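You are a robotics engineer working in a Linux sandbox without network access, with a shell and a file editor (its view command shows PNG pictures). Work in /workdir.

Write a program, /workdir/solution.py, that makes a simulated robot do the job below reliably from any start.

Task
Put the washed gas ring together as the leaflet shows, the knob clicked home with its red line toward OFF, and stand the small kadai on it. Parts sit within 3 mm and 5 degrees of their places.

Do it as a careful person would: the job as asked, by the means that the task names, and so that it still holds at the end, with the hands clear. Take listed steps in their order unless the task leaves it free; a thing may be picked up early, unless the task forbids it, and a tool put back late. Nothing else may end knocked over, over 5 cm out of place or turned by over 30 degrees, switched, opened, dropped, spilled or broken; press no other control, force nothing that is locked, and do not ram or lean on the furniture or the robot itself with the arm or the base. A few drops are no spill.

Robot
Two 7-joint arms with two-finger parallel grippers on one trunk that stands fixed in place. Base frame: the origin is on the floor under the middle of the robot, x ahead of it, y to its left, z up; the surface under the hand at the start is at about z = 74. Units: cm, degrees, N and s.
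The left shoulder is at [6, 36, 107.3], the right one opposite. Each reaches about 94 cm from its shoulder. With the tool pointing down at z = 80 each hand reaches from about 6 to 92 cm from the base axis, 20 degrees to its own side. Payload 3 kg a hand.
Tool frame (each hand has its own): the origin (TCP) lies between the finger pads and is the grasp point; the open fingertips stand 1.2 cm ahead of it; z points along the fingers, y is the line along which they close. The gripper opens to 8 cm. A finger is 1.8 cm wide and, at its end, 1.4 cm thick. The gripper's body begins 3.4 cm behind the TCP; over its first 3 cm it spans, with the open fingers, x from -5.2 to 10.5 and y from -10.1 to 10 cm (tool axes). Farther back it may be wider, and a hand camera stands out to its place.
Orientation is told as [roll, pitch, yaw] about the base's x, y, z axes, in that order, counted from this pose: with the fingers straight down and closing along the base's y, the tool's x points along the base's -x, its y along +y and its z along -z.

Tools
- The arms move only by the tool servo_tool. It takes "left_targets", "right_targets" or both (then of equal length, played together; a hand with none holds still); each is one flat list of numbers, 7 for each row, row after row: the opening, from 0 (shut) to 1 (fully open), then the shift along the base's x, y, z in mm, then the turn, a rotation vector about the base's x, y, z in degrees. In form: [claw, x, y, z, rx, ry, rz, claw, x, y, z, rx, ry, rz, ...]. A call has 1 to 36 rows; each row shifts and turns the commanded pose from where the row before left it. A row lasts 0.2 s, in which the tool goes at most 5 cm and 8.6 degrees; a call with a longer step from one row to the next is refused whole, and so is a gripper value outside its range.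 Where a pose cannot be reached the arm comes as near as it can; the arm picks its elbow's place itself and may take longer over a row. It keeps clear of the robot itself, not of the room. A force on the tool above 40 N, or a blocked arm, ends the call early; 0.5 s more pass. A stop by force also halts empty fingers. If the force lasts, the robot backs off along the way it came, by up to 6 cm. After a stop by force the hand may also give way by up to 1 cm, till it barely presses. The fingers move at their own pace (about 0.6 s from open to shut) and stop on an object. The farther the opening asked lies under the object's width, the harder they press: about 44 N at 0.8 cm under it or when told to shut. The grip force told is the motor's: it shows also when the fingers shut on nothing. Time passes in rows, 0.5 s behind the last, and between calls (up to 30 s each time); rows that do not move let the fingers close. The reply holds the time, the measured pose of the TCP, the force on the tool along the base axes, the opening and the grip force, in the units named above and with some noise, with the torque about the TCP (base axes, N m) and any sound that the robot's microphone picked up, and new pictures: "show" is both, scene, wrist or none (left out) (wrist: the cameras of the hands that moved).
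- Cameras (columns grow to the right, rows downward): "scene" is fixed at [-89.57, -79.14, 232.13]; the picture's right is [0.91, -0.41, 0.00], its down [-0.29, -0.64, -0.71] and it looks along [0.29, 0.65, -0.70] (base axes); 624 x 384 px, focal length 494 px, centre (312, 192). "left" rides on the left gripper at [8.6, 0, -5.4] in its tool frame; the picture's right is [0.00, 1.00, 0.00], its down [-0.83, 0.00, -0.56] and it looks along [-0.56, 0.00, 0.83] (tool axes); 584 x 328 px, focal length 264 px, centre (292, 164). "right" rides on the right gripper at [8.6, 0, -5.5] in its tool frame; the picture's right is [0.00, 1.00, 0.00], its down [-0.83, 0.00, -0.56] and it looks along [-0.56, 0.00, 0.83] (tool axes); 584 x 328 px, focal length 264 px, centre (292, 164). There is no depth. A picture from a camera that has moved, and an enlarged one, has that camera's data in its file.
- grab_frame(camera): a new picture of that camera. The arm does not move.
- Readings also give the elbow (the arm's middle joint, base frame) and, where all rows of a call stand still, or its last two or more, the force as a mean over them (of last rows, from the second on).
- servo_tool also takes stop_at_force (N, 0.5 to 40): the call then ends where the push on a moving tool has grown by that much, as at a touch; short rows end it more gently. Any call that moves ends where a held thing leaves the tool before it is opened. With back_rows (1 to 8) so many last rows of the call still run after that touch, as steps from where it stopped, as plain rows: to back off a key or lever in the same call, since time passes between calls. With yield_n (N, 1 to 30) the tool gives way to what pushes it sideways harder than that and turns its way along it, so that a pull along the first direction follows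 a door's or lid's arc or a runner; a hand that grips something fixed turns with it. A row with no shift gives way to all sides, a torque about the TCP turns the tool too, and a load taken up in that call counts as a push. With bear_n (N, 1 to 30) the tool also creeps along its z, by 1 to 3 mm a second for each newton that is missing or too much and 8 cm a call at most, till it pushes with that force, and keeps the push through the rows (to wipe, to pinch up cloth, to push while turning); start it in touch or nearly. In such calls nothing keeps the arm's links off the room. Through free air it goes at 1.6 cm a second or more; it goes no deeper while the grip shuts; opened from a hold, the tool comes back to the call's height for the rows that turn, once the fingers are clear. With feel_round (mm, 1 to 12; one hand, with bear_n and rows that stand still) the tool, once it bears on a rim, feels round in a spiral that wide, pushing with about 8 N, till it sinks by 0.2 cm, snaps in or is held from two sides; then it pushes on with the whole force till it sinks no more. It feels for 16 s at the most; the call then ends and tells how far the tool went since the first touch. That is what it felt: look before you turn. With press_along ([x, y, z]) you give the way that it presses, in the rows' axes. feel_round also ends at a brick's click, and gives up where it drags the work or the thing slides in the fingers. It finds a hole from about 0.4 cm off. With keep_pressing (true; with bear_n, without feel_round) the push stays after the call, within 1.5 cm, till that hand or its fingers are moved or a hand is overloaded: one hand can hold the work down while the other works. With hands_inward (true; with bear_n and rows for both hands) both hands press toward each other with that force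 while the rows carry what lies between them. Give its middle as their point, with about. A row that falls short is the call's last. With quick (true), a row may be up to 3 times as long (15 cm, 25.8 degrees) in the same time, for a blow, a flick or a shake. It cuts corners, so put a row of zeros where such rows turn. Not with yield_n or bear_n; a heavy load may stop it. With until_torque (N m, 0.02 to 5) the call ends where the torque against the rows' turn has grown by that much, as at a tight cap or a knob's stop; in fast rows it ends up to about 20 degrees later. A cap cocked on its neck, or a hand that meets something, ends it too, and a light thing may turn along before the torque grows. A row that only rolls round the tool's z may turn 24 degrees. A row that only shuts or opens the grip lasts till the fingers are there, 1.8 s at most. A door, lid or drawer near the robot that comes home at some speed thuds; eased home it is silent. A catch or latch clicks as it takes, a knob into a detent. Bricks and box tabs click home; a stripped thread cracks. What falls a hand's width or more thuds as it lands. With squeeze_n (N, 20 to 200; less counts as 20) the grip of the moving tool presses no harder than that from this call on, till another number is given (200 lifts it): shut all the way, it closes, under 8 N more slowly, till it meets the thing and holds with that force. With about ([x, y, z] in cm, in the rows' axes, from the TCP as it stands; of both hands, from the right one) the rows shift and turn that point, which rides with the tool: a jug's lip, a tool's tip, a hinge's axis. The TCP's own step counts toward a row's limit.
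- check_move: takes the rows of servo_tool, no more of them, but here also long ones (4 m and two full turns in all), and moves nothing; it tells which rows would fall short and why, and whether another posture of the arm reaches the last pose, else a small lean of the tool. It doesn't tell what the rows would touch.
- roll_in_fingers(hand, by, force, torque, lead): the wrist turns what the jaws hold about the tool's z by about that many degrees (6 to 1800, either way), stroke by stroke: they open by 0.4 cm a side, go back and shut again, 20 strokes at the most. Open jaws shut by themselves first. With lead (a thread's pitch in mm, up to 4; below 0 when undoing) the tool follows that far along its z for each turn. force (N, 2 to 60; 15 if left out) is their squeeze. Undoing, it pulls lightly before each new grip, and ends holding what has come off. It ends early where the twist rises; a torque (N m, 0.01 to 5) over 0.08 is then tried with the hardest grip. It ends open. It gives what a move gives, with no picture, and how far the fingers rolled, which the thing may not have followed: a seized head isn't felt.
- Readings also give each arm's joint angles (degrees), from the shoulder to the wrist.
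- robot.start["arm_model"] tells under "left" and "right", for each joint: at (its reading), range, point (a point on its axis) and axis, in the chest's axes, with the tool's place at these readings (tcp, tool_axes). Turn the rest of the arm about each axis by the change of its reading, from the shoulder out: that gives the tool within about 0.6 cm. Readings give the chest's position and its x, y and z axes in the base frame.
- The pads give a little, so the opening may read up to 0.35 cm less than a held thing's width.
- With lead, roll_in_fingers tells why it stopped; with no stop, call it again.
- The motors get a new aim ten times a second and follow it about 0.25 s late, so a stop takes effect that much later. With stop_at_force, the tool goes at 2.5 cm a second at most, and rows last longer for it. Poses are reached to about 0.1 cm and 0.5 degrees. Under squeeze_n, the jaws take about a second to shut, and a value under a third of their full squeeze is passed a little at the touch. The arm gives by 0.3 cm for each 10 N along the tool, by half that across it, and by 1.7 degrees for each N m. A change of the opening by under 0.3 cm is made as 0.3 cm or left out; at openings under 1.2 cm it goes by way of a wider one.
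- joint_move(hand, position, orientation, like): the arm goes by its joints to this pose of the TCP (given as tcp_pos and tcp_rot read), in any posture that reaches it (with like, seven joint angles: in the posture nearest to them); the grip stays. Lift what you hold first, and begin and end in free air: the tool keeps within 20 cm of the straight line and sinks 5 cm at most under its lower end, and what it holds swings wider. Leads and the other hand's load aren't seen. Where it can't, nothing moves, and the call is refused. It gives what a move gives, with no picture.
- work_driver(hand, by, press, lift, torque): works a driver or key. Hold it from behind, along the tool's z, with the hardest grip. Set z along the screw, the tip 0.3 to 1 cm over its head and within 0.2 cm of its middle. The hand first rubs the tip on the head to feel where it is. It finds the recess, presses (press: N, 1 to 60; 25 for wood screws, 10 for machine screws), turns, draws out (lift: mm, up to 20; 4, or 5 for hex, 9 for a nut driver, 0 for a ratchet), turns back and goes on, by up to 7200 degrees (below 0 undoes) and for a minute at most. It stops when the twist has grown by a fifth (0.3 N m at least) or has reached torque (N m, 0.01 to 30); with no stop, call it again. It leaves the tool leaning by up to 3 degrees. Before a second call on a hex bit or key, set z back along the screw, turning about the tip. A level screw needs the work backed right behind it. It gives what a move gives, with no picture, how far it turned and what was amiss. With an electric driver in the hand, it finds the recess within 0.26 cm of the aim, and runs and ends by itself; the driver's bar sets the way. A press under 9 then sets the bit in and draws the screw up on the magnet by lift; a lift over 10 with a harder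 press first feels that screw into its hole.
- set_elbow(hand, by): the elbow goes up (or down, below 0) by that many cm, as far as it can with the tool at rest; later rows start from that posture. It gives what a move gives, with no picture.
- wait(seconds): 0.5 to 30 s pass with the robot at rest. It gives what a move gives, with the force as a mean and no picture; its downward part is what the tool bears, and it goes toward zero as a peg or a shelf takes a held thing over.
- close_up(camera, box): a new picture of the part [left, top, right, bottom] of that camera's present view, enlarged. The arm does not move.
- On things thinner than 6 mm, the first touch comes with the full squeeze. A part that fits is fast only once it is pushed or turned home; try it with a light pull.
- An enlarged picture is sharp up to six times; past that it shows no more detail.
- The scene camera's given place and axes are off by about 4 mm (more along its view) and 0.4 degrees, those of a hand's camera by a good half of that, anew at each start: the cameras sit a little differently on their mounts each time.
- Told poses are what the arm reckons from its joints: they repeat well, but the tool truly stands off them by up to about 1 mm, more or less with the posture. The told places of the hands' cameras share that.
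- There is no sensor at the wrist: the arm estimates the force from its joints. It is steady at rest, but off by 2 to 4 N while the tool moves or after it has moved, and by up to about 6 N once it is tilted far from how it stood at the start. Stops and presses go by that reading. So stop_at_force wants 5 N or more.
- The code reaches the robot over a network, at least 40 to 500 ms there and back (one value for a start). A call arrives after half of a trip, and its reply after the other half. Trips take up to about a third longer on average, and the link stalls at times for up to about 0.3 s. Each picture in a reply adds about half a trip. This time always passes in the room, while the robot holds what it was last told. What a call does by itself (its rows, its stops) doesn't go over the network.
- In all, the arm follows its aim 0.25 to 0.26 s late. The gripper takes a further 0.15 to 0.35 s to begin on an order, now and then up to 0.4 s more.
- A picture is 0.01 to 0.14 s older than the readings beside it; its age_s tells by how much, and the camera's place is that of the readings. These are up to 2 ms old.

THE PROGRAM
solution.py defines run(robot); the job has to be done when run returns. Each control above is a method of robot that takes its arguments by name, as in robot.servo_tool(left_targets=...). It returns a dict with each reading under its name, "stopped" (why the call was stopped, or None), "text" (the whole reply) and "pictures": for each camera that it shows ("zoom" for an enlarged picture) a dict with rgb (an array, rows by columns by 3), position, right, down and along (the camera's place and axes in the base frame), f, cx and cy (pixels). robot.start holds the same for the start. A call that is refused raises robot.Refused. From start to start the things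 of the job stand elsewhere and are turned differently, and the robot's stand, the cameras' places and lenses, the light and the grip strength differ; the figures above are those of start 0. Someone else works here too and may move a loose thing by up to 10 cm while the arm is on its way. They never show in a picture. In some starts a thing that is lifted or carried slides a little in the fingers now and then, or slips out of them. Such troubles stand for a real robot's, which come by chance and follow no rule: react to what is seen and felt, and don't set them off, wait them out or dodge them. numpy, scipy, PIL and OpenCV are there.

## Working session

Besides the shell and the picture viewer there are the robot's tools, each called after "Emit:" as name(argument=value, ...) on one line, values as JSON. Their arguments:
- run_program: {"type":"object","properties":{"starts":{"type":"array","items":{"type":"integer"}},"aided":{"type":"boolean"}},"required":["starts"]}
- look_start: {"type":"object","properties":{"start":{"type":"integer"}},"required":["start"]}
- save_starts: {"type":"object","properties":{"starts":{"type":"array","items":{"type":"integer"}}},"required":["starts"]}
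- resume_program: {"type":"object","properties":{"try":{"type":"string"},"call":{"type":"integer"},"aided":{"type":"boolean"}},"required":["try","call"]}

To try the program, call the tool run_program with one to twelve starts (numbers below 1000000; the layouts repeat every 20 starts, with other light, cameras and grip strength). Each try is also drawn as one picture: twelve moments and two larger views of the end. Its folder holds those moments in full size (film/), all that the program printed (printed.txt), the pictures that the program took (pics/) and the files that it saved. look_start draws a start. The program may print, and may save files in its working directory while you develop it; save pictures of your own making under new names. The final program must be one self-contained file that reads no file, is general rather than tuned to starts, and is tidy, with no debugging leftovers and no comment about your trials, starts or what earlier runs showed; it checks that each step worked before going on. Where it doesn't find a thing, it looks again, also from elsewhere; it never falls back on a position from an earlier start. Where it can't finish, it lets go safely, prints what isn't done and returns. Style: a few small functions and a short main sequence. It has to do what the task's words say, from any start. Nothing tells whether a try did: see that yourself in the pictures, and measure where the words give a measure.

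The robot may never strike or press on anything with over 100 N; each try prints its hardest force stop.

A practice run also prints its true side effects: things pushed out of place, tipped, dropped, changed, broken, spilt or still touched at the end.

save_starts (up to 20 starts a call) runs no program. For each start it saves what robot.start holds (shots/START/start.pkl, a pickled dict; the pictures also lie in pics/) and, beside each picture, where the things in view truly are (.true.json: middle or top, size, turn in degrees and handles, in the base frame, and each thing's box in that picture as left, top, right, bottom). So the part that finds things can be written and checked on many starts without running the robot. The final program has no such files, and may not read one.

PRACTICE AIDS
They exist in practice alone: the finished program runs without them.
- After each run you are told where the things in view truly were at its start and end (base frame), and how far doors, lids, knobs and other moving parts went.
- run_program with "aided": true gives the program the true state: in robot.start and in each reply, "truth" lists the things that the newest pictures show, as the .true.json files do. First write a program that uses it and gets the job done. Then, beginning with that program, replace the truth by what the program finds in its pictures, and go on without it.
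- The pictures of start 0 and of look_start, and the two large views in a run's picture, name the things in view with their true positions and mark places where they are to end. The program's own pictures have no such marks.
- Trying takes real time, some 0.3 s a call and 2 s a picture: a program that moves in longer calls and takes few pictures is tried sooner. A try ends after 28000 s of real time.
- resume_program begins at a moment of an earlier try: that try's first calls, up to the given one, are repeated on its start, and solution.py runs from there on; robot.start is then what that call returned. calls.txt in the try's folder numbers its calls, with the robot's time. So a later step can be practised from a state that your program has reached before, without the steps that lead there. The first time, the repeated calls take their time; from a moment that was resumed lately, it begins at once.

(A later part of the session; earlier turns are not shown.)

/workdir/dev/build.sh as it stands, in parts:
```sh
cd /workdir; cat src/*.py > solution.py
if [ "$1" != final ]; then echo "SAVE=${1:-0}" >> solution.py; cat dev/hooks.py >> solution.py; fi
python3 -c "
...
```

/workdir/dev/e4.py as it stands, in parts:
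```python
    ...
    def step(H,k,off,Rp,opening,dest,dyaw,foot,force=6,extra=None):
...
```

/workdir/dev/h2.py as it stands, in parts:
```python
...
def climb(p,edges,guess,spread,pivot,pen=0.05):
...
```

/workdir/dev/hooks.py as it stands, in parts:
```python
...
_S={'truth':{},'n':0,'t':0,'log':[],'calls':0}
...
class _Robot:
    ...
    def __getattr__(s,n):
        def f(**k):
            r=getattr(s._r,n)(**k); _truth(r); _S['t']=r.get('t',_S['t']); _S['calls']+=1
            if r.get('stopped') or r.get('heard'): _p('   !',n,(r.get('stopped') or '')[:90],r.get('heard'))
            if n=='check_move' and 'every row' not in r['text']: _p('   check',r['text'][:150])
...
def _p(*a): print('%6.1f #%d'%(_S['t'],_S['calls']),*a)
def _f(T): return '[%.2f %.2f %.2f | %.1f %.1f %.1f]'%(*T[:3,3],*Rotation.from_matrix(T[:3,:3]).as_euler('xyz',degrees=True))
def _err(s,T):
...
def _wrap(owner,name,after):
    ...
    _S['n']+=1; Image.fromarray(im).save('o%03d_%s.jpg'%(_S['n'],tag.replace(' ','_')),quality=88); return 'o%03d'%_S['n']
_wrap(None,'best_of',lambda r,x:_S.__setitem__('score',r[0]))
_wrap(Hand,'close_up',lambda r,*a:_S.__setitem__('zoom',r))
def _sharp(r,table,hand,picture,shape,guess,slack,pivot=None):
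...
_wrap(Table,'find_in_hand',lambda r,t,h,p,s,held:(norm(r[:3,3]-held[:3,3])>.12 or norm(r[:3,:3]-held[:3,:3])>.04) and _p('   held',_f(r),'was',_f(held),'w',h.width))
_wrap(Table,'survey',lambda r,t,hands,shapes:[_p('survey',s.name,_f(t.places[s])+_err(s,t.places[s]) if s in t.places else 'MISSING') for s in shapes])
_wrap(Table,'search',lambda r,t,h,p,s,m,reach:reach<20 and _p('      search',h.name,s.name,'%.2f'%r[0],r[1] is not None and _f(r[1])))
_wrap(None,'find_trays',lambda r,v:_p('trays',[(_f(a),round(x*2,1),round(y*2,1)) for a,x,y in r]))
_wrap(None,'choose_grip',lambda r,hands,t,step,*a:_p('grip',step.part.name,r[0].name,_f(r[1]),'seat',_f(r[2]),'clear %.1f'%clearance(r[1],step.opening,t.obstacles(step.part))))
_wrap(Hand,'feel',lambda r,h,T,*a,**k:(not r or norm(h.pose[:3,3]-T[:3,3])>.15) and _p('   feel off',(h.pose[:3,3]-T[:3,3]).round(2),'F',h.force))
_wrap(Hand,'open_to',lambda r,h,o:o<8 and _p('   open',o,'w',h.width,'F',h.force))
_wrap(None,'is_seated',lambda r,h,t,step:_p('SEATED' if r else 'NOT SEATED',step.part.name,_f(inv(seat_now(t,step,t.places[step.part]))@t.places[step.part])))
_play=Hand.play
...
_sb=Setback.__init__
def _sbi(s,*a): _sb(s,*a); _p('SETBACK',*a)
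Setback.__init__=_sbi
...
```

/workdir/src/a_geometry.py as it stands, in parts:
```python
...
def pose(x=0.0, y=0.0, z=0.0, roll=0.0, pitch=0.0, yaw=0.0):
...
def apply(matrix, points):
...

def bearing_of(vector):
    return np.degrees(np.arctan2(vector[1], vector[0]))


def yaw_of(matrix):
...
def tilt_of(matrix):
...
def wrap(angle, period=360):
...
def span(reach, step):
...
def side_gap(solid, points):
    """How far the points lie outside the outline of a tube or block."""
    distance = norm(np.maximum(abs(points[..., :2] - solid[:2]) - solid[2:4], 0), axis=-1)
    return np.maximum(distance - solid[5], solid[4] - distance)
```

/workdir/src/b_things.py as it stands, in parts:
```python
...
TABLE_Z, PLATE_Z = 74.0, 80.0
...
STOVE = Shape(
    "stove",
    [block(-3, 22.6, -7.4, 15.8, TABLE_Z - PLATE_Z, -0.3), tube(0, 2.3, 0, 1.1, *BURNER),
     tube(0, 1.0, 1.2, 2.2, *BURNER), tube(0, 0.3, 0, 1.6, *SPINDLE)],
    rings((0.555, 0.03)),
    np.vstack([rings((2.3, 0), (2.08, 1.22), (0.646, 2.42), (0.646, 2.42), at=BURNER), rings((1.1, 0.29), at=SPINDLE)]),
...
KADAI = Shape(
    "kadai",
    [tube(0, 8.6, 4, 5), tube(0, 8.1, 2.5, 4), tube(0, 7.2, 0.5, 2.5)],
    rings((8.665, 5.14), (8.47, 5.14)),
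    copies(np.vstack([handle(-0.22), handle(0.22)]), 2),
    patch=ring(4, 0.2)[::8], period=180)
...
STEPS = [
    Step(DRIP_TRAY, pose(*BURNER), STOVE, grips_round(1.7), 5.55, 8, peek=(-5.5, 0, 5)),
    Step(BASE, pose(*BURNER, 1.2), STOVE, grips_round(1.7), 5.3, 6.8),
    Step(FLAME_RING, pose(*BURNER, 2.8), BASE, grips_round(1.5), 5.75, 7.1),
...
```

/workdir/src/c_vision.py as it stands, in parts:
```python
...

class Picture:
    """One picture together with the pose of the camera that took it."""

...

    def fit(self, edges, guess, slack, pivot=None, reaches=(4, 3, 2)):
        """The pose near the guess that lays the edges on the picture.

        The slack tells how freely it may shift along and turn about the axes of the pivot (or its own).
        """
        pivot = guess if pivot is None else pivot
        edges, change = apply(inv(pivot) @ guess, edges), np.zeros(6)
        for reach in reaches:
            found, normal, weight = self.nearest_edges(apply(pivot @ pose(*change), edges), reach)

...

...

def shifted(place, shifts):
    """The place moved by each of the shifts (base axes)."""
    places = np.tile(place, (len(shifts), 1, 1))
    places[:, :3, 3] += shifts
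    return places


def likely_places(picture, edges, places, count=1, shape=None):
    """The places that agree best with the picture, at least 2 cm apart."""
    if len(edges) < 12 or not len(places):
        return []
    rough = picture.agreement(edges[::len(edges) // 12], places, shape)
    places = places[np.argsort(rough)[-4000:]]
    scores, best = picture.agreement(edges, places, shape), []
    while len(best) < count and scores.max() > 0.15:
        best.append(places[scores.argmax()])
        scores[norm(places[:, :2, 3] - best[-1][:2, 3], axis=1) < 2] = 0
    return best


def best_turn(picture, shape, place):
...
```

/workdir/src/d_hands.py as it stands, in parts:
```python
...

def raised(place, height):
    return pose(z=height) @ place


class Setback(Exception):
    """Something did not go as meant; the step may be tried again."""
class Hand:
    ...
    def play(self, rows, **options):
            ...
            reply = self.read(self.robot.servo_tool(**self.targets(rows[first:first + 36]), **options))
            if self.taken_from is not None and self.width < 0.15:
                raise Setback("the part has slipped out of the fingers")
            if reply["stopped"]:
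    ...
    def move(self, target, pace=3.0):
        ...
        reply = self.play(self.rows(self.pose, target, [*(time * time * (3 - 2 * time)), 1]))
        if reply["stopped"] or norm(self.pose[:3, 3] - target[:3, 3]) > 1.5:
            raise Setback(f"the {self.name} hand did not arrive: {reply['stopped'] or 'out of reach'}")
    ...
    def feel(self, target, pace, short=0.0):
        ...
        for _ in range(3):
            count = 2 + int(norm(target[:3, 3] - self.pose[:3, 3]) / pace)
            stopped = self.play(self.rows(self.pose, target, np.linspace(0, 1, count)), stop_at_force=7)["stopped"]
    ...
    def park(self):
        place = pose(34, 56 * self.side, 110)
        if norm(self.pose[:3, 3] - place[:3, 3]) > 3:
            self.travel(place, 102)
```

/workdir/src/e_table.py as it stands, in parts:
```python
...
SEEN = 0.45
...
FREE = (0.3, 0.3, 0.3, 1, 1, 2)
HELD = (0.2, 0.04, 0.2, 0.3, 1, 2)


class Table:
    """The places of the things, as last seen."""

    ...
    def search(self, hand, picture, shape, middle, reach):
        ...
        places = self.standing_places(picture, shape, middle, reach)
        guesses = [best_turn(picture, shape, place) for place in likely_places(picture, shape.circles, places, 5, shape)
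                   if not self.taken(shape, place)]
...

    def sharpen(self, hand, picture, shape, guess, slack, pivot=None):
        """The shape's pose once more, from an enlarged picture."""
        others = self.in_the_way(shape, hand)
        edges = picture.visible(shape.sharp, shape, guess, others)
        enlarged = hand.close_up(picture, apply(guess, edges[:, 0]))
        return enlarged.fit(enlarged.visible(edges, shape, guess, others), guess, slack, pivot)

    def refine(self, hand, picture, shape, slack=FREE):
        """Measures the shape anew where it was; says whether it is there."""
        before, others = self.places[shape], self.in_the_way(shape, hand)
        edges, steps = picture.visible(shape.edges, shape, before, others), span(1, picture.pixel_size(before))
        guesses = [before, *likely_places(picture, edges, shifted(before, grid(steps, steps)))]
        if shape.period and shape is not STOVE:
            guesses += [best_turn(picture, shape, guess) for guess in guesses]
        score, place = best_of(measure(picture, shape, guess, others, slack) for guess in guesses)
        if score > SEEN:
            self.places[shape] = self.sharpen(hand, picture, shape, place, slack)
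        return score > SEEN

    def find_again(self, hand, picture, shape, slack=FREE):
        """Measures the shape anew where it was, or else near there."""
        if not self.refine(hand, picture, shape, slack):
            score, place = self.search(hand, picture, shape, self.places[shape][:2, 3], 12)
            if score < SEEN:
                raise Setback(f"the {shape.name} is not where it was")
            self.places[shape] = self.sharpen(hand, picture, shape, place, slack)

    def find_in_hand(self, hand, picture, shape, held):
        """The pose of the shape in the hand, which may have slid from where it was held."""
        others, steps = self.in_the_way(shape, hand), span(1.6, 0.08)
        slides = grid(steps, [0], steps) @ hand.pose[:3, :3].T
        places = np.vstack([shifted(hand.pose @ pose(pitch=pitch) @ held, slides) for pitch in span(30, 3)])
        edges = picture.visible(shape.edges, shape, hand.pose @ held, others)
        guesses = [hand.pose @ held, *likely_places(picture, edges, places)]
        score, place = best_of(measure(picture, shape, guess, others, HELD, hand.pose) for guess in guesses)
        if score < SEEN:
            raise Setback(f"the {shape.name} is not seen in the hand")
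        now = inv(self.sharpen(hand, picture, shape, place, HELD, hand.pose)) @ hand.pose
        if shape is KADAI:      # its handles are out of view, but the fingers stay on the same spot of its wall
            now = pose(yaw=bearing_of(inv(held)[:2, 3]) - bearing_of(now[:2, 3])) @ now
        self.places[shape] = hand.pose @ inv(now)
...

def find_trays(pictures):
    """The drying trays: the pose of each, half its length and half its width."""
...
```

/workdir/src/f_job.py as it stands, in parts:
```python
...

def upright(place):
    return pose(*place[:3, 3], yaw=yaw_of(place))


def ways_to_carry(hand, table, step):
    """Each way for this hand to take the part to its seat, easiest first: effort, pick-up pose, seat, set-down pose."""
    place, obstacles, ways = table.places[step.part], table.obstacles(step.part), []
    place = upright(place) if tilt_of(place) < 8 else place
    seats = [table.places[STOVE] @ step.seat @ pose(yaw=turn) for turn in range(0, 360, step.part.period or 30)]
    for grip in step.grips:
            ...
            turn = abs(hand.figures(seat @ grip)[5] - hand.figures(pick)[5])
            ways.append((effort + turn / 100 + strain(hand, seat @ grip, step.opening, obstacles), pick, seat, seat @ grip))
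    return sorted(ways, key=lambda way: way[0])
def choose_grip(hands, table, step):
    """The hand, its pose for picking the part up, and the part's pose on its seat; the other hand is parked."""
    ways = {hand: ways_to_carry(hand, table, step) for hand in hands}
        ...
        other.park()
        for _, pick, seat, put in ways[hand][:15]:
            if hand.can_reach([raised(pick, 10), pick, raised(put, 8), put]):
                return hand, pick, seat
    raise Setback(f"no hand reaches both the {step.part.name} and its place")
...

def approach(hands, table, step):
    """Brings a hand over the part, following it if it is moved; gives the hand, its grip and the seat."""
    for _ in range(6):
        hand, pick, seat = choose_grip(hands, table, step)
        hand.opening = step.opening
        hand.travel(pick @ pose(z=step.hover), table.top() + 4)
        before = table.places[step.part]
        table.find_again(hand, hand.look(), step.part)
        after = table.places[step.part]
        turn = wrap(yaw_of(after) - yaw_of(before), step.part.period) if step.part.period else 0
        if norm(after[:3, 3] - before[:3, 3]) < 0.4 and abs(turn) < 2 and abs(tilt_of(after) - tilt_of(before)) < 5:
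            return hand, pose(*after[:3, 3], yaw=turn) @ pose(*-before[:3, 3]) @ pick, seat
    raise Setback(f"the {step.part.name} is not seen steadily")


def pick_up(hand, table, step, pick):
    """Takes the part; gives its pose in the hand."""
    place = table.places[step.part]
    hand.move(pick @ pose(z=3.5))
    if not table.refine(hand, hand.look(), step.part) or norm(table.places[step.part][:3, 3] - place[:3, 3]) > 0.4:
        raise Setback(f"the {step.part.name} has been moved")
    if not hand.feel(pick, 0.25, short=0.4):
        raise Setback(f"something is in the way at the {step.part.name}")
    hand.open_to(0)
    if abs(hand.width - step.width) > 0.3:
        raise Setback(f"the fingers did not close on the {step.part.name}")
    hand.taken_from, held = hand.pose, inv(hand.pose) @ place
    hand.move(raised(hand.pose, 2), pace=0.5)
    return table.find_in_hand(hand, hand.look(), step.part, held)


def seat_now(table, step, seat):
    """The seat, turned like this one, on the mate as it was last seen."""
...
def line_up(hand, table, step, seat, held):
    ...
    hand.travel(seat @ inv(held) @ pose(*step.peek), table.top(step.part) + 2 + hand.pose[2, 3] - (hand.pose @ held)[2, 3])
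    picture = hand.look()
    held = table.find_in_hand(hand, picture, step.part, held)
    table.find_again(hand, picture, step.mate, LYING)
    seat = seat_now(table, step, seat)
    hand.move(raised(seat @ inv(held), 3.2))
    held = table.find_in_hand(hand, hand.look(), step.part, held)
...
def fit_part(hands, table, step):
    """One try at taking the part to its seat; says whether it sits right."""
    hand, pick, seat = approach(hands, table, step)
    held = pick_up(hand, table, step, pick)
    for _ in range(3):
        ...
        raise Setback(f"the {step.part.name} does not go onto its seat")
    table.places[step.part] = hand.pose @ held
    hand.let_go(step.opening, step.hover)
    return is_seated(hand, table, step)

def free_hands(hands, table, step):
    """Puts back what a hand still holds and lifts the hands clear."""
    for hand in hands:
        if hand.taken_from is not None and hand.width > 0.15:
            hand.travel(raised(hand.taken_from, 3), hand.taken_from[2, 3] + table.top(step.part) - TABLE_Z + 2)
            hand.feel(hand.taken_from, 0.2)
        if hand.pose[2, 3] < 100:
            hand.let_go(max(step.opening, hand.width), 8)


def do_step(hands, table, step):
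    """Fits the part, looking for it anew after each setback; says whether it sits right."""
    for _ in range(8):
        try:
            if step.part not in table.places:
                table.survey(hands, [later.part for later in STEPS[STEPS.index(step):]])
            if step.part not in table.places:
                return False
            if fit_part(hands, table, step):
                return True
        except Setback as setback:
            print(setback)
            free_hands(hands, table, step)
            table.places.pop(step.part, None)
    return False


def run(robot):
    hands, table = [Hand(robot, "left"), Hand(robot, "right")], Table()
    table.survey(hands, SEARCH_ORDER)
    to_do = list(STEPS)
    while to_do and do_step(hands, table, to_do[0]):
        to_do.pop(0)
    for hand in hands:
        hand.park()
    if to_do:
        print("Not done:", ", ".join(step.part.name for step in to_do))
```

```bash
cd /workdir && python3 - <<'EOF'
p='src/c_vision.py'; s=open(p).read()
s=s[:s.index('def shifted(')]
s=s.replace('''class Picture:
''','''RANDOM = np.random.default_rng(0)


class Picture:
''',1)
s=s.replace('''    def fit(self, edges, guess, slack''','''    def climb(self, edges, guess, spread, pivot=None):
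        """The pose that agrees best with the picture, out of many drawn ever closer round the best so far.

        The spread tells how far it may be shifted along and turned about the axes of the pivot (or its own).
        """
        pivot, places = guess if pivot is None else pivot, guess[None]
        for scale, count in ((1, 20000), (0.3, 6000), (0.1, 4000)):
            changes = RANDOM.normal(size=(count, 6)) * spread * scale * RANDOM.uniform(0.3, 1.2, (count, 1)) ** 2
            moves = shifted(pose(), changes[:, :3])
            moves[:, :3, :3] = Rotation.from_rotvec(changes[:, 3:], degrees=True).as_matrix()
            places = pivot @ moves @ inv(pivot) @ places[RANDOM.integers(len(places), size=count)]
            scores = self.agreement(edges, places) - 0.05 * norm(places[:, :3, 3] - guess[:3, 3], axis=1)
            places = places[np.argsort(scores)[-40:]]
        return places[-1]

    def fit(self, edges, guess, slack''')
s=s.replace('''        """The pose near the guess that lays the edges on the picture.

        The slack tells how freely it may shift along and turn about the axes of the pivot (or its own).
        """
''','''        """The pose close to the guess that lays the edges on the picture; the slack is told like a spread."""
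''').replace('pivot=None, reaches=(4, 3, 2)):','pivot=None):').replace('for reach in reaches:','for reach in (4, 3, 2):')
s+='''def likely_places(picture, shape, places):
    """The few places that agree best with the picture, at least 2 cm apart."""
    if not len(places):
        return []
    rough = picture.agreement(shape.circles[::len(shape.circles) // 12], places, shape)
    places = places[np.argsort(rough)[-4000:]]
    scores, best = picture.agreement(shape.circles, places, shape), []
    while len(best) < 5 and scores.max() > 0.15:
        best.append(places[scores.argmax()])
        scores[norm(places[:, :2, 3] - best[-1][:2, 3], axis=1) < 2] = 0
    return best


def best_turn(picture, shape, place):
    if not shape.period:
        return place
    places = place @ np.array([pose(yaw=yaw) for yaw in span(shape.period / 2, shape.period / 600)])
    return places[picture.agreement(shape.edges, places, shape).argmax()]


def measure(picture, shape, guess, others, slack, spread=None, pivot=None, least=0.1):
    """A score for how well the picture shows the shape about the guess, and its pose there."""
    edges = picture.visible(shape.edges, shape, guess, others)
    if spread and len(edges) >= 10:
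        guess = picture.climb(edges, guess, spread, pivot)
    edges = picture.visible(shape.sharp, shape, guess, others)
    if len(edges) < max(10, least * len(shape.sharp)):
        return 0, guess
    place = picture.fit(edges, guess, slack, pivot)
    by_colour = len(picture.visible(shape.patch, shape, place, others)) > 0.7 * len(shape.patch)
    return picture.agreement(edges, place[None], shape if by_colour else None)[0], place


def best_of(sightings):
    return max(sightings, key=lambda sighting: sighting[0], default=(0, None))
'''
open(p,'w').write(s)

p='src/a_geometry.py'; s=open(p).read()
s=s.replace('''def bearing_of(''','''def shifted(place, shifts):
    """The place moved by each of the shifts (base axes)."""
    places = np.tile(place, (len(shifts), 1, 1))
    places[:, :3, 3] += shifts
    return places


def raised(place, height):
    return pose(z=height) @ place


def upright(place):
    return pose(*place[:3, 3], yaw=yaw_of(place))


def distance(place, other):
    return norm(place[:3, 3] - other[:3, 3])


def bearing_of(''',1)
s=s.replace('''    distance = norm(np.maximum(abs(points[..., :2] - solid[:2]) - solid[2:4], 0), axis=-1)
    return np.maximum(distance - solid[5], solid[4] - distance)''','''    out = norm(np.maximum(abs(points[..., :2] - solid[:2]) - solid[2:4], 0), axis=-1)
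    return np.maximum(out - solid[5], solid[4] - out)''')
open(p,'w').write(s)

p='src/d_hands.py'; s=open(p).read()
s=s.replace('''def raised(place, height):
    return pose(z=height) @ place


''','')
s=s.replace('''            if self.taken_from is not None and self.width < 0.15:
                raise Setback''','''            if self.taken_from is not None and (self.width < 0.15 or "left the tool" in (reply["stopped"] or "")):
                self.taken_from = None
                raise Setback''')
s=s.replace('norm(self.pose[:3, 3] - target[:3, 3])','distance(self.pose, target)').replace('norm(target[:3, 3] - self.pose[:3, 3])','distance(self.pose, target)').replace('norm(self.pose[:3, 3] - place[:3, 3])','distance(self.pose, place)')
open(p,'w').write(s)

p='src/e_table.py'; s=open(p).read()
s=s.replace('likely_places(picture, shape.circles, places, 5, shape)','likely_places(picture, shape, places)')
old=s[s.index('    def sharpen('):s.index('def find_trays(')]
new='''    def sharpen(self, hand, picture, shape, guess, slack, pivot=None):
        """Measures the shape once more, in an enlarged picture."""
        others = self.in_the_way(shape, hand)
        edges = picture.visible(shape.sharp, shape, guess, others)
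        enlarged = hand.close_up(picture, apply(guess, edges[:, 0]))
        edges = enlarged.visible(edges, shape, guess, others)
        place = enlarged.fit(edges, guess, slack, pivot)
        self.places[shape] = enlarged.fit(edges, upright(place), LYING) if slack is FREE and tilt_of(place) < 2.5 else place
        return self.places[shape]

    def refine(self, hand, picture, shape, slack=FREE):
        """Measures the shape anew where it was; says whether it is there."""
        before, others = self.places[shape], self.in_the_way(shape, hand)
        guesses = [before] if shape is STOVE or not shape.period else [before, best_turn(picture, shape, before)]
        score, place = best_of(measure(picture, shape, guess, others, slack, SPREAD[slack]) for guess in guesses)
        if score > SEEN:
            self.sharpen(hand, picture, shape, place, slack)
        return score > SEEN

    def find_again(self, hand, picture, shape, slack=FREE):
        """Measures the shape anew where it was, or else near there."""
        if not self.refine(hand, picture, shape, slack):
            score, place = self.search(hand, picture, shape, self.places[shape][:2, 3], 12)
            if score < SEEN:
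                raise Setback(f"the {shape.name} is not where it was")
            self.sharpen(hand, picture, shape, place, slack)
        return self.places[shape]

    def find_in_hand(self, hand, picture, step, held):
        """The pose of the part in the hand, which may have slid from where it was held."""
        shape, slack = step.part, PINCHED if step.width < 1 else HELD
        score, place = measure(picture, shape, hand.pose @ held, self.in_the_way(shape, hand), slack, SPREAD[slack], hand.pose)
        if score < SEEN:
            raise Setback(f"the {shape.name} is not seen in the hand")
        now = inv(self.sharpen(hand, picture, shape, place, slack, hand.pose)) @ hand.pose
        if shape is KADAI:      # its handles may be out of view, but the fingers stay on the same spot of its wall
            now = pose(yaw=bearing_of(inv(held)[:2, 3]) - bearing_of(now[:2, 3])) @ now
        return inv(now)


'''
s=s.replace(old,new)
s=s.replace('''HELD = (0.2, 0.04, 0.2, 0.3, 1, 2)
''','''HELD = (0.2, 0.04, 0.2, 0.3, 1, 2)
PINCHED = (0.2, 0.04, 0.2, 0.3, 1, 0.3)
SPREAD = {LYING: (0.6, 0.6, 0.1, 0.2, 0.2, 1), FREE: (0.8, 0.8, 0.3, 3, 3, 4),
          HELD: (0.7, 0.1, 0.8, 0.6, 10, 3), PINCHED: (0.7, 0.1, 0.8, 0.6, 10, 0.5)}
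''')
open(p,'w').write(s)

p='src/f_job.py'; s=open(p).read()
s=s.replace('''def upright(place):
    return pose(*place[:3, 3], yaw=yaw_of(place))


''','')
s=s.replace('''effort, pick-up pose, seat, set-down pose."""''','''effort, grip and seat."""''')
s=s.replace('''    place = upright(place) if tilt_of(place) < 8 else place
''','')
s=s.replace('''step.opening, obstacles), pick, seat, seat @ grip))''','''step.opening, obstacles), grip, seat))''')
s=s.replace('''    """The hand, its pose for picking the part up, and the part's pose on its seat; the other hand is parked."""''','''    """The hand, its pose on the part, and the part's pose on its seat; the other hand is parked."""''')
s=s.replace('''        for _, pick, seat, put in ways[hand][:15]:
            if hand.can_reach([raised(pick, 10), pick, raised(put, 8), put]):
                return hand, pick, seat''','''        for _, grip, seat in ways[hand][:15]:
            pick, put = table.places[step.part] @ grip, seat @ grip
            if hand.can_reach([pick @ pose(z=step.hover), pick, raised(pick, 12), put @ pose(*step.peek), put]):
                return hand, grip, seat''')
old=s[s.index('def approach('):s.index('def seat_now(')]
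new='''def approach(hands, table, step):
    """Brings a hand over the part, following it if it is moved; gives the hand, its grip and the seat."""
    for _ in range(6):
        hand, grip, seat = choose_grip(hands, table, step)
        hand.opening, before = step.opening, table.places[step.part]
        hand.travel(before @ grip @ pose(z=step.hover), table.top() + 4)
        change = inv(before) @ table.find_again(hand, hand.look(), step.part)
        if norm(change[:3, 3]) < 0.5 and abs(yaw_of(change)) < 5 and tilt_of(change) < 5:
            return hand, grip, seat
    raise Setback(f"the {step.part.name} is not seen steadily")


def pick_up(hand, table, step, grip):
    """Takes the part; gives its pose in the hand."""
    place = table.places[step.part]
    hand.move(place @ grip @ pose(z=3.5))
    if not table.refine(hand, hand.look(), step.part) or distance(table.places[step.part], place) > 0.4:
        raise Setback(f"the {step.part.name} has been moved")
    if not hand.feel(table.places[step.part] @ grip, 0.25, short=0.4):
        raise Setback(f"something is in the way at the {step.part.name}")
    hand.open_to(0)
    if abs(hand.width - step.width) > 0.3:
        raise Setback(f"the fingers did not close on the {step.part.name}")
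    hand.taken_from = hand.pose
    hand.move(raised(hand.pose, 2), pace=0.5)
    return table.find_in_hand(hand, hand.look(), step, inv(grip))


'''
s=s.replace(old,new)
s=s.replace('table.find_in_hand(hand, picture, step.part, held)','table.find_in_hand(hand, picture, step, held)').replace('table.find_in_hand(hand, hand.look(), step.part, held)','table.find_in_hand(hand, hand.look(), step, held)')
s=s.replace('''    picture = hand.look()
    table.find_again(hand, picture, step.part)
    table.refine(hand, picture, step.mate, LYING)
    place = table.places[step.part]
''','''    place = table.find_again(hand, hand.look(), step.part)
''')
s=s.replace('''    hand, pick, seat = approach(hands, table, step)
    held = pick_up(hand, table, step, pick)''','''    hand, grip, seat = approach(hands, table, step)
    held = pick_up(hand, table, step, grip)''')
s=s.replace('''    table.places[step.part] = hand.pose @ held
''','''    table.places[step.part] = upright(hand.pose @ held)
''')
s=s[:s.index('def free_hands(')]
s+='''def free_hands(hands, table, step):
    """Puts back what a hand still holds and lifts the hands clear."""
    for hand in hands:
        if hand.taken_from is not None:
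            hand.travel(raised(hand.taken_from, 3), hand.taken_from[2, 3] + table.top(step.part) - TABLE_Z + 2)
            hand.feel(hand.taken_from, 0.2)
        if hand.pose[2, 3] < 100:
            hand.let_go(max(step.opening, hand.width), 8)


def do_step(hands, table, step):
    """Fits the part, looking for it anew after each setback; says whether it sits right."""
    for _ in range(10):
        try:
            if step.part not in table.places:
                free_hands(hands, table, step)
                table.survey(hands, [later.part for later in STEPS[STEPS.index(step):]])
            if step.part not in table.places:
                return False
            if fit_part(hands, table, step):
                return True
        except Setback as setback:
            print(setback)
            table.places.pop(step.part, None)
    return False


def run(robot):
    hands, table = [Hand(robot, "left"), Hand(robot, "right")], Table()
    table.survey(hands, SEARCH_ORDER)
    to_do = list(STEPS)
    while to_do and do_step(hands, table, to_do[0]):
        to_do.pop(0)
    if to_do:
        free_hands(hands, table, to_do[0])
        print("Not done:", ", ".join(step.part.name for step in to_do))
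    for hand in hands:
        hand.park()
'''
open(p,'w').write(s)

p='dev/hooks.py'; s=open(p).read()
s=s.replace("_f(r[1]),'seat',_f(r[2]),'clear %.1f'%clearance(r[1],","_f(t.places[step.part]@r[1]),'seat',_f(r[2]),'clear %.1f'%clearance(t.places[step.part]@r[1],")
s=s.replace("_wrap(None,'best_of',lambda r,x:_S.__setitem__('score',r[0]))","_wrap(None,'best_of',lambda r,x:_S.__setitem__('score',r[0]))\n_wrap(None,'measure',lambda r,*a,**k:_S.__setitem__('score',r[0]))")
s=s.replace("""_f(inv(seat_now(t,step,t.places[step.part]))@t.places[step.part])))""","""_f(inv(seat_now(t,step,t.places[step.part]))@t.places[step.part]),_true_err(step)))
def _true_err(step):
    if step.part not in _S['truth']: return ''
    E=inv(_S['truth'][STOVE][0]@step.seat)@_S['truth'][step.part][0]
    return 'TRUE %s yaw %.0f tilt %s'%(E[:3,3].round(2),wrap(yaw_of(E),step.part.period) if step.part.period else 0,_S['truth'][step.part][1])""")
s=s.replace("def _sbi(s,*a): _sb(s,*a); _p('SETBACK',*a)","def _sbi(s,*a): _sb(s,*a); _p('SETBACK',*a,_S.get('at'))")
s=s.replace("            if r.get('stopped') or","            if n=='servo_tool': _S['at']=r[('left' if 'left_targets' in k else 'right')+'_tcp_pos']\n            if r.get('stopped') or")
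s=s.replace("_wrap(Table,'survey',lambda r,t,hands,shapes:[_p('survey',s.name,_f(t.places[s])+_err(s,t.places[s]) if s in t.places else 'MISSING') for s in shapes])","_wrap(Table,'survey',lambda r,t,hands,shapes:[_p('survey',s.name,_f(t.places[s])+_err(s,t.places[s]) if s in t.places else 'MISSING '+(_f(_S['truth'][s][0])+str(_S['truth'][s][1]) if s in _S['truth'] else '')) for s in shapes])")
open(p,'w').write(s)
EOF
cat > dev/sum.sh <<'EOF'
# summary of runs: sum.sh 014 [pattern]
for d in /workdir/runs/$1_*; do echo "== $(basename $d)"; grep -E "${2:-SETBACK|NOT SEATED|NOT FOUND|Traceback|Error|Not done|END|MISSING|limit|thud|SEATED kadai}" $d/printed.txt | cut -c1-${3:-150}; done
EOF
sh dev/build.sh 1
```

```text
ok 930
```

Emit:
run_program(starts=[0,2,3,4,5,6], aided=true)

```text
start 0: the program ran to its end; ended at 307 s after 244 calls; force stops 0; side effects: none; picture: runs/016_start0/film.png
truly, at the start (base frame, cm): single gas ring middle [50.4, 29.3, 78.2], turned -90.0 degrees; round drip tray middle [37.3, 66.0, 75.0], turned -90.0 degrees; grey burner base middle [41.3, 7.5, 75.5], turned -90.0 degrees; brass flame ring middle [34.3, 1.5, 75.0], turned -90.0 degrees; black burner top middle [41.4, -4.5, 75.1], turned -90.0 degrees; four prong pot rest middle [54.1, 57.2, 77.4], turned -90.0 degrees; small aluminium kadai middle [54.9, -1.2, 77.5], turned -90.0 degrees; teal drying tray middle [46.9, -1.3, 74.6], turned -90.0 degrees; yellow napkin middle [66.1, -30.9, 74.6], its own corners [[58.7, -30.8, 74.1], [48.4, -40.4, 74.2], [67.1, -24.7, 74.2], [85.5, -24.3, 74.9]], 54% lying open
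truly, at the end (base frame, cm): single gas ring middle [50.4, 29.3, 78.2], turned -90.0 degrees; round drip tray middle [53.3, 29.3, 80.6], turned -90.0 degrees; four prong pot rest middle [53.3, 29.2, 83.0], turned -90.0 degrees; small aluminium kadai middle [53.2, 29.2, 89.1], turned -90.0 degrees; black gas ring knob middle [40.6, 21.8, 81.5], turned -93.0 degrees; blue drying tray middle [46.5, 60.8, 74.6], turned -90.0 degrees
aw 0.3 truetilt 0
 280.7 #224    open 0 w 0.29 F [ 0.2 -1.2 -0.1]
 282.8 #227    see l o052 kadai score 0.77 vis 0.35 [54.94 -1.22 76.38 | -0.5 0.1 -0.2]  err [ 0.04 -0.02  0.08] yaw -0.2 truetilt 0
 282.8 #227    held [0.09 -6.33 -5.91 | 15.1 -10.1 33.1] was [-0.00 -6.27 -5.86 | 16.0 -10.4 32.3] w 0.29
 288.8 #231    see l o053 kadai score 0.66 vis 0.36 [57.59 28.62 91.72 | 0.5 0.6 -0.3]  err [-0.01  0.02  0.32] yaw 0.7 truetilt 1
 288.8 #232    see l o054 pot rest score 0.52 vis 0.18 [53.28 29.20 79.93 | 0.1 -0.1 -46.9]  err [-0.02 -0.   -0.07] yaw -1.9 truetilt 0
 291.3 #235    see l o055 kadai score 0.66 vis 0.36 [53.29 29.27 89.24 | 0.2 -0.1 0.3]  err [0.09 0.07 0.14] yaw 0.3 truetilt 0
 299.0 #239    open 2.8 w 2.77 F [ 2.4 -0.5  2.3]
 303.2 #243    see l o056 kadai score 0.79 vis 0.83 [53.15 29.23 86.18 | 0.0 0.0 0.4]  err [-0.05  0.03  0.18] yaw 0.4 truetilt 0
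 303.2 #243 SEATED kadai [-0.13 0.03 0.18 | 0.0 0.0 0.1] TRUE [ 0.01 -0.11  0.  ] yaw 0 tilt 0
 307.4 #244 END cpu 16

start 2: the program ran to its end; ended at 553 s after 393 calls; force stops 0; side effects: none; picture: runs/016_start2/film.png
truly, at the start (base frame, cm): single gas ring middle [66.6, 18.1, 78.2], turned -80.0 degrees; round drip tray middle [54.3, 56.8, 75.0], turned -90.0 degrees; grey burner base middle [56.5, -3.2, 75.5], turned -90.0 degrees; brass flame ring middle [48.6, -10.6, 75.0], turned 6.0 degrees; black burner top middle [56.5, -15.2, 75.1], turned -90.0 degrees; four prong pot rest middle [71.1, 47.9, 77.4], turned -90.0 degrees; small aluminium kadai middle [70.0, -12.0, 77.5], turned -90.0 degrees; black gas ring knob middle [62.4, -28.8, 75.2], turned -171.0 degrees; teal drying tray middle [62.0, -12.0, 74.6], turned -90.0 degrees
truly, at the end (base frame, cm): single gas ring middle [66.2, 18.1, 78.2], turned -81.0 degrees; round drip tray middle [69.0, 18.5, 80.6], turned -80.0 degrees; grey burner base middle [68.9, 18.5, 82.3], turned -78.0 degrees; brass flame ring middle [68.9, 18.5, 83.5], turned 20.0 degrees; black burner top middle [68.8, 18.5, 84.2], turned -109.0 degrees; four prong pot rest middle [69.2, 18.5, 83.0], turned -81.0 degrees; small aluminium kadai middle [69.3, 18.5, 89.1], turned -80.0 degrees; black gas ring knob middle [57.8, 9.1, 81.5], turned -84.0 degrees
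 see l o071 kadai score 0.81 vis 0.57 [69.95 -11.94 74.40 | -0.1 0.0 -1.3]  err [-0.05  0.06  0.  ] yaw -1.3 truetilt 0
 523.5 #373    open 0 w 0.28 F [-1.6  0.1  0.3]
 525.6 #376    see l o072 kadai score 0.89 vis 0.26 [69.91 -12.07 76.51 | 0.3 -0.3 -1.4]  err [0.01 0.03 0.21] yaw -0.4 truetilt 1
 531.2 #380    see l o073 kadai score 0.80 vis 0.27 [67.06 14.38 91.44 | -0.2 -0.2 9.3]  err [-0.04 -0.02  0.14] yaw -0.7 truetilt 0
 531.2 #381    see l o074 pot rest score 0.76 vis 0.29 [69.26 18.44 79.87 | -0.4 0.2 54.0]  err [ 0.06 -0.06 -0.13] yaw -0.0 truetilt 0
 534.0 #384    see l o075 kadai score 0.78 vis 0.26 [69.33 18.44 89.21 | 0.1 -0.0 8.8]  err [-0.07 -0.06  0.11] yaw -1.2 truetilt 0
 542.4 #388    open 2.8 w 2.78 F [-0.9 -0.3  0. ]
 546.4 #392    see l o076 kadai score 0.73 vis 0.82 [69.24 18.46 86.05 | 0.0 0.0 10.0]  err [-0.06 -0.04  0.05] yaw 0.0 truetilt 0
 546.4 #392 SEATED kadai [-0.02 0.02 0.05 | 0.0 0.0 1.0] TRUE [ 0.33 -0.1   0.  ] yaw 1 tilt 0
 552.8 #393 END cpu 25

start 3: the program ran to its end; ended at 884 s after 668 calls; force stops 0; side effects: none; picture: runs/016_start3/film.png
truly, at the start (base frame, cm): single gas ring middle [53.4, 12.6, 78.2], turned -100.0 degrees; round drip tray middle [41.9, 51.2, 75.0], turned -88.0 degrees; grey burner base middle [44.9, -7.7, 75.5], turned -17.0 degrees; brass flame ring middle [38.8, -16.2, 75.0], turned 180.0 degrees; black burner top middle [46.1, -21.6, 75.1], turned -94.0 degrees; four prong pot rest middle [60.2, 51.1, 77.4], turned -95.0 degrees; small aluminium kadai middle [59.8, -19.5, 77.5], turned -94.0 degrees; black gas ring knob middle [46.8, -28.3, 75.6], turned -90.0 degrees; gas ring leaflet middle [82.7, 13.0, 87.3], turned -90.0 degrees; teal drying tray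 middle [51.8, -18.9, 74.6], turned -94.0 degrees; blue drying tray middle [51.3, 46.2, 74.6], turned -88.0 degrees
truly, at the end (base frame, cm): single gas ring middle [53.1, 12.2, 78.2], turned -100.0 degrees; round drip tray middle [55.9, 11.7, 80.6], turned -100.0 degrees; grey burner base middle [55.8, 11.7, 82.3], turned -2.0 degrees; brass flame ring middle [55.9, 11.7, 83.5], turned 167.0 degrees; black burner top middle [55.9, 11.7, 84.2], turned -99.0 degrees; four prong pot rest middle [56.1, 11.5, 83.0], turned -100.0 degrees; small aluminium kadai middle [59.8, -19.5, 77.5], turned -94.0 degrees; black gas ring knob middle [42.1, 6.5, 81.5], turned -106.0 degrees; blue drying tray middle [51.3, 46.2, 74.6], turned -88.0 degrees
opped in row 4 (right hand): the force on the tool changed by as much as was asked; the  None
 859.7 #650    row [42.25  6.58 82.42] [-3.1 -5.8  3.9] 2.77
 860.5 #651    row [42.25  6.58 82.41] [-4.1 -7.   6.3] 2.77
 861.3 #652    row [42.24  6.58 82.38] [-4.7 -7.8  8.4] 2.77
 862.1 #653    row [42.24  6.58 82.37] [-5.3 -8.7 10.9] 2.77
 863.0 #654    row [42.25  6.6  82.33] [-5.1 -8.6 12.2] 2.77
 863.8 #655    row [42.26  6.6  82.28] [-6.  -9.9 14.3] 2.77
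 864.6 #656    row [42.25  6.6  82.25] [ -6.7 -10.8  17.2] 2.77
 865.4 #657    ! servo_tool  snap
 865.4 #657    row [42.24  6.61 82.18] [ -7.3 -11.6  18.7] 2.77
 868.9 #659    open 4.8 w 4.75 F [-0.5 -2.2  0.6]
 872.3 #663    see r o123 knob score 0.75 vis 0.72 [42.12 6.44 80.26 | 0.0 -0.0 74.1]  err [ 0.02 -0.06 -0.04] yaw 0.1 truetilt 0
 872.3 #663 NOT SEATED knob [-0.12 0.06 -0.04 | 0.0 -0.0 -6.5] TRUE [-0.02  0.04  0.  ] yaw -6 tilt 0
 874.0 #664    open 4.8 w 4.75 F [-0.6 -2.3 -0.7]
Not done: knob, kadai
 884.3 #668 END cpu 36

start 4: the program ran to its end; ended at 401 s after 291 calls; force stops 0; side effects: none; picture: runs/016_start4/film.png
truly, at the start (base frame, cm): single gas ring middle [46.1, 12.5, 78.2], turned -82.0 degrees; grey burner base middle [42.1, -12.9, 75.5], turned 88.0 degrees; brass flame ring middle [34.4, -8.6, 75.0], turned -83.0 degrees; black burner top middle [41.5, -20.2, 75.1], turned -90.0 degrees; four prong pot rest middle [55.1, 39.3, 77.4], turned -92.0 degrees; small aluminium kadai middle [55.0, -17.0, 77.5], turned -90.0 degrees; black gas ring knob middle [33.1, -34.5, 75.2], turned 98.0 degrees; yellow napkin middle [66.1, -45.9, 74.6], its own corners [[58.7, -45.8, 74.1], [48.4, -55.4, 74.2], [67.1, -39.7, 74.2], [85.5, -39.3, 74.9]], 54% lying open; gas ring leaflet middle [78.3, 11.8, 87.3], turned -89.0 degrees; teal drying tray middle [47.0, -17.0, 74.6], turned -90.0 degrees
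truly, at the end (base frame, cm): single gas ring middle [46.1, 12.5, 78.2], turned -82.0 degrees; round drip tray middle [49.0, 12.8, 80.6], turned -85.0 degrees; brass flame ring middle [48.9, 12.9, 83.5], turned -76.0 degrees; four prong pot rest middle [49.1, 12.7, 83.0], turned -83.0 degrees; small aluminium kadai middle [49.3, 12.7, 89.1], turned -82.0 degrees; black gas ring knob middle [37.4, 3.8, 81.5], turned -82.0 degrees; blue drying tray middle [47.6, 43.2, 74.6], turned -92.0 degrees
 yaw -0.2 truetilt 0
 376.4 #272    open 0 w 0.29 F [-1.1 -0.1 -1.5]
 378.6 #275    see l o061 kadai score 0.82 vis 0.22 [49.32 12.52 88.16 | -0.5 -0.5 10.6]  err [ 0.02 -0.08  0.16] yaw -0.4 truetilt 1
 378.6 #275    held [0.10 6.27 -5.72 | -4.7 18.0 77.7] was [-0.00 6.27 -5.86 | -3.8 18.6 78.1] w 0.29
 380.9 #278    see l o062 kadai score 0.82 vis 0.22 [48.49 8.37 91.49 | 0.1 0.1 7.5]  err [-0.01 -0.03  0.19] yaw -0.5 truetilt 1
 380.9 #279    see l o063 pot rest score 0.71 vis 0.29 [49.25 12.72 79.94 | 0.8 0.1 53.9]  err [ 0.15  0.02 -0.06] yaw 1.9 truetilt 0
 383.9 #282    see l o064 kadai score 0.82 vis 0.22 [49.24 12.76 89.18 | 0.1 0.1 7.6]  err [-0.06 -0.04  0.18] yaw -0.4 truetilt 1
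 391.7 #286    open 2.8 w 2.78 F [-0.7  0.8 -1.8]
 395.7 #290    see l o065 kadai score 0.73 vis 0.79 [49.13 12.74 86.13 | 0.1 0.1 7.6]  err [-0.17  0.04  0.13] yaw -0.4 truetilt 0
 395.7 #290 SEATED kadai [-0.12 0.03 0.13 | 0.1 0.1 0.1] TRUE [ 0.41 -0.26  0.  ] yaw 0 tilt 0
 401.3 #291 END cpu 19

start 5: the program ran to its end; ended at 341 s after 246 calls; force stops 0; side effects: none; picture: runs/016_start5/film.png
truly, at the start (base frame, cm): single gas ring middle [42.9, 28.3, 78.2], turned -88.0 degrees; round drip tray middle [38.8, 68.0, 75.0], turned -91.0 degrees; grey burner base middle [41.9, 4.0, 75.5], turned 89.0 degrees; brass flame ring middle [33.8, 7.3, 75.0], turned 9.0 degrees; black burner top middle [40.8, -4.5, 75.1], turned -91.0 degrees; four prong pot rest middle [55.6, 59.0, 77.4], turned -91.0 degrees; small aluminium kadai middle [54.4, -1.6, 77.5], turned -91.0 degrees; black gas ring knob middle [39.8, -13.0, 75.6], turned -154.0 degrees; teal drying tray middle [46.4, -1.4, 74.6], turned -91.0 degrees; gas ring leaflet middle [78.0, 28.0, 87.3], turned -90.0 degrees; blue drying tray middle [48.0, 62.7, 74.6], turned -91.0 degrees
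truly, at the end (base frame, cm): single gas ring middle [42.9, 28.3, 78.2], turned -88.0 degrees; round drip tray middle [45.7, 28.3, 80.6], turned -91.0 degrees; four prong pot rest middle [45.8, 28.1, 83.0], turned -88.0 degrees; small aluminium kadai middle [45.8, 28.0, 89.1], turned -86.0 degrees; black gas ring knob middle [33.3, 20.4, 81.5], turned -88.0 degrees; blue drying tray middle [48.0, 62.7, 74.6], turned -91.0 degrees
 truetilt 0
 312.6 #226    open 0 w 0.29 F [-1.   0.2  0.7]
 314.7 #229    see l o049 kadai score 0.83 vis 0.27 [54.87 -1.30 76.40 | 0.6 -0.1 -3.8]  err [-0.03 -0.    0.1 ] yaw -0.8 truetilt 1
 314.7 #229    held [0.30 6.33 -5.93 | -15.7 9.7 30.0] was [-0.00 6.27 -5.86 | -16.0 10.4 32.3] w 0.29
 320.3 #233    see l o050 kadai score 0.81 vis 0.27 [48.24 24.75 91.43 | -0.6 -0.1 1.6]  err [ 0.04 -0.05  0.13] yaw -2.4 truetilt 1
 320.3 #234    see l o051 pot rest score 0.71 vis 0.28 [45.82 28.08 79.87 | -0.1 -0.1 46.7]  err [ 0.02 -0.02 -0.13] yaw -0.3 truetilt 0
 323.1 #237    see l o052 kadai score 0.80 vis 0.27 [45.76 28.17 89.26 | 0.5 0.2 1.9]  err [-0.04  0.07  0.06] yaw -2.1 truetilt 0
 331.8 #241    open 2.8 w 2.78 F [-0.2  0.1 -0.4]
 335.8 #245    see l o053 kadai score 0.74 vis 0.88 [45.75 27.93 85.99 | 0.0 -0.0 4.0]  err [-0.05 -0.07 -0.01] yaw 0.0 truetilt 0
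 335.8 #245 SEATED kadai [-0.07 -0.14 -0.01 | 0.0 -0.0 2.3] TRUE [ 0.1  -0.41  0.  ] yaw 2 tilt 0
 340.8 #246 END cpu 16

start 6: the program ran to its end; ended at 749 s after 484 calls; force stops 0; side effects: none; picture: runs/016_start6/film.png
truly, at the start (base frame, cm): single gas ring middle [44.9, 12.6, 78.2], turned -96.0 degrees; round drip tray middle [38.1, 48.4, 75.0], turned -93.0 degrees; grey burner base middle [41.5, -8.2, 75.5], turned -90.0 degrees; brass flame ring middle [34.5, -14.2, 75.0], turned -90.0 degrees; black burner top middle [41.5, -20.2, 75.1], turned -90.0 degrees; four prong pot rest middle [54.4, 38.8, 77.4], turned -93.0 degrees; small aluminium kadai middle [55.0, -17.0, 77.5], turned -90.0 degrees; black gas ring knob middle [37.3, -33.1, 75.2], turned -66.0 degrees; gas ring leaflet middle [78.0, 14.5, 87.3], turned -91.0 degrees; teal drying tray middle [47.0, -17.0, 74.6], turned -90.0 degrees; yellow napkin middle [66.1, -45.9, 74.6], its own corners [[58.7, -45.8, 74.1], [48.4, -55.4, 74.2], [67.1, -39.7, 74.2], [85.5, -39.3, 74.9]], 54% lying open; blue drying tray middle [47.0, 42.8, 74.6], turned -93.0 degrees
truly, at the end (base frame, cm): single gas ring middle [44.9, 12.6, 78.2], turned -96.0 degrees; round drip tray middle [47.8, 12.3, 80.6], turned -100.0 degrees; grey burner base middle [47.7, 12.3, 82.3], turned -96.0 degrees; brass flame ring middle [47.7, 12.4, 83.5], turned -59.0 degrees; black burner top middle [47.7, 12.3, 84.2], turned -36.0 degrees; four prong pot rest middle [48.0, 12.1, 83.0], turned -96.0 degrees; small aluminium kadai middle [54.6, -17.3, 77.5], turned -84.0 degrees; black gas ring knob middle [34.3, 6.3, 81.5], turned -96.0 degrees; blue drying tray middle [47.0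, 42.8, 74.6], turned -93.0 degrees
2 -17.24 74.51 | 0.0 -0.1 5.4]  err [ 0.02 -0.14  0.11] yaw 0.4 truetilt 0
 715.1 #467    see r o089 kadai score 0.74 vis 0.64 [54.67 -17.22 74.45 | 0.0 0.0 5.2]  err [-0.03 -0.12  0.05] yaw 0.2 truetilt 0
 721.0 #469    open 0 w 0.29 F [1.7 3.  0.6]
 723.0 #472    see r o090 kadai score 0.69 vis 0.39 [54.55 -17.23 76.52 | 0.5 0.7 5.5]  err [-0.15 -0.03  0.22] yaw 0.5 truetilt 0
 723.0 #472    held [-0.19 6.34 -5.89 | -15.5 -9.4 -31.2] was [-0.00 6.27 -5.86 | -16.0 -10.4 -32.3] w 0.29
 728.5 #476    see r o091 kadai score 0.65 vis 0.39 [51.95 12.68 91.58 | 0.0 -0.1 -5.8]  err [-0.15 -0.02  0.18] yaw 1.2 truetilt 0
 728.5 #476    NOT FOUND pot rest 0.40 o092
 728.5 #476       search right pot rest 0.00 [59.54 18.78 74.00 | 0.0 0.0 -16.6]
 728.5 #476 SETBACK the pot rest is not where it was [55.62, 5.71, 95.2]
the pot rest is not where it was
 738.0 #479    feel off [ 0.03 -0.05  0.01] F [0.7 2.2 0.1]
 739.4 #480    open 2.8 w 2.78 F [0.1 1.5 1.2]
Not done: kadai
 749.0 #484 END cpu 33
```

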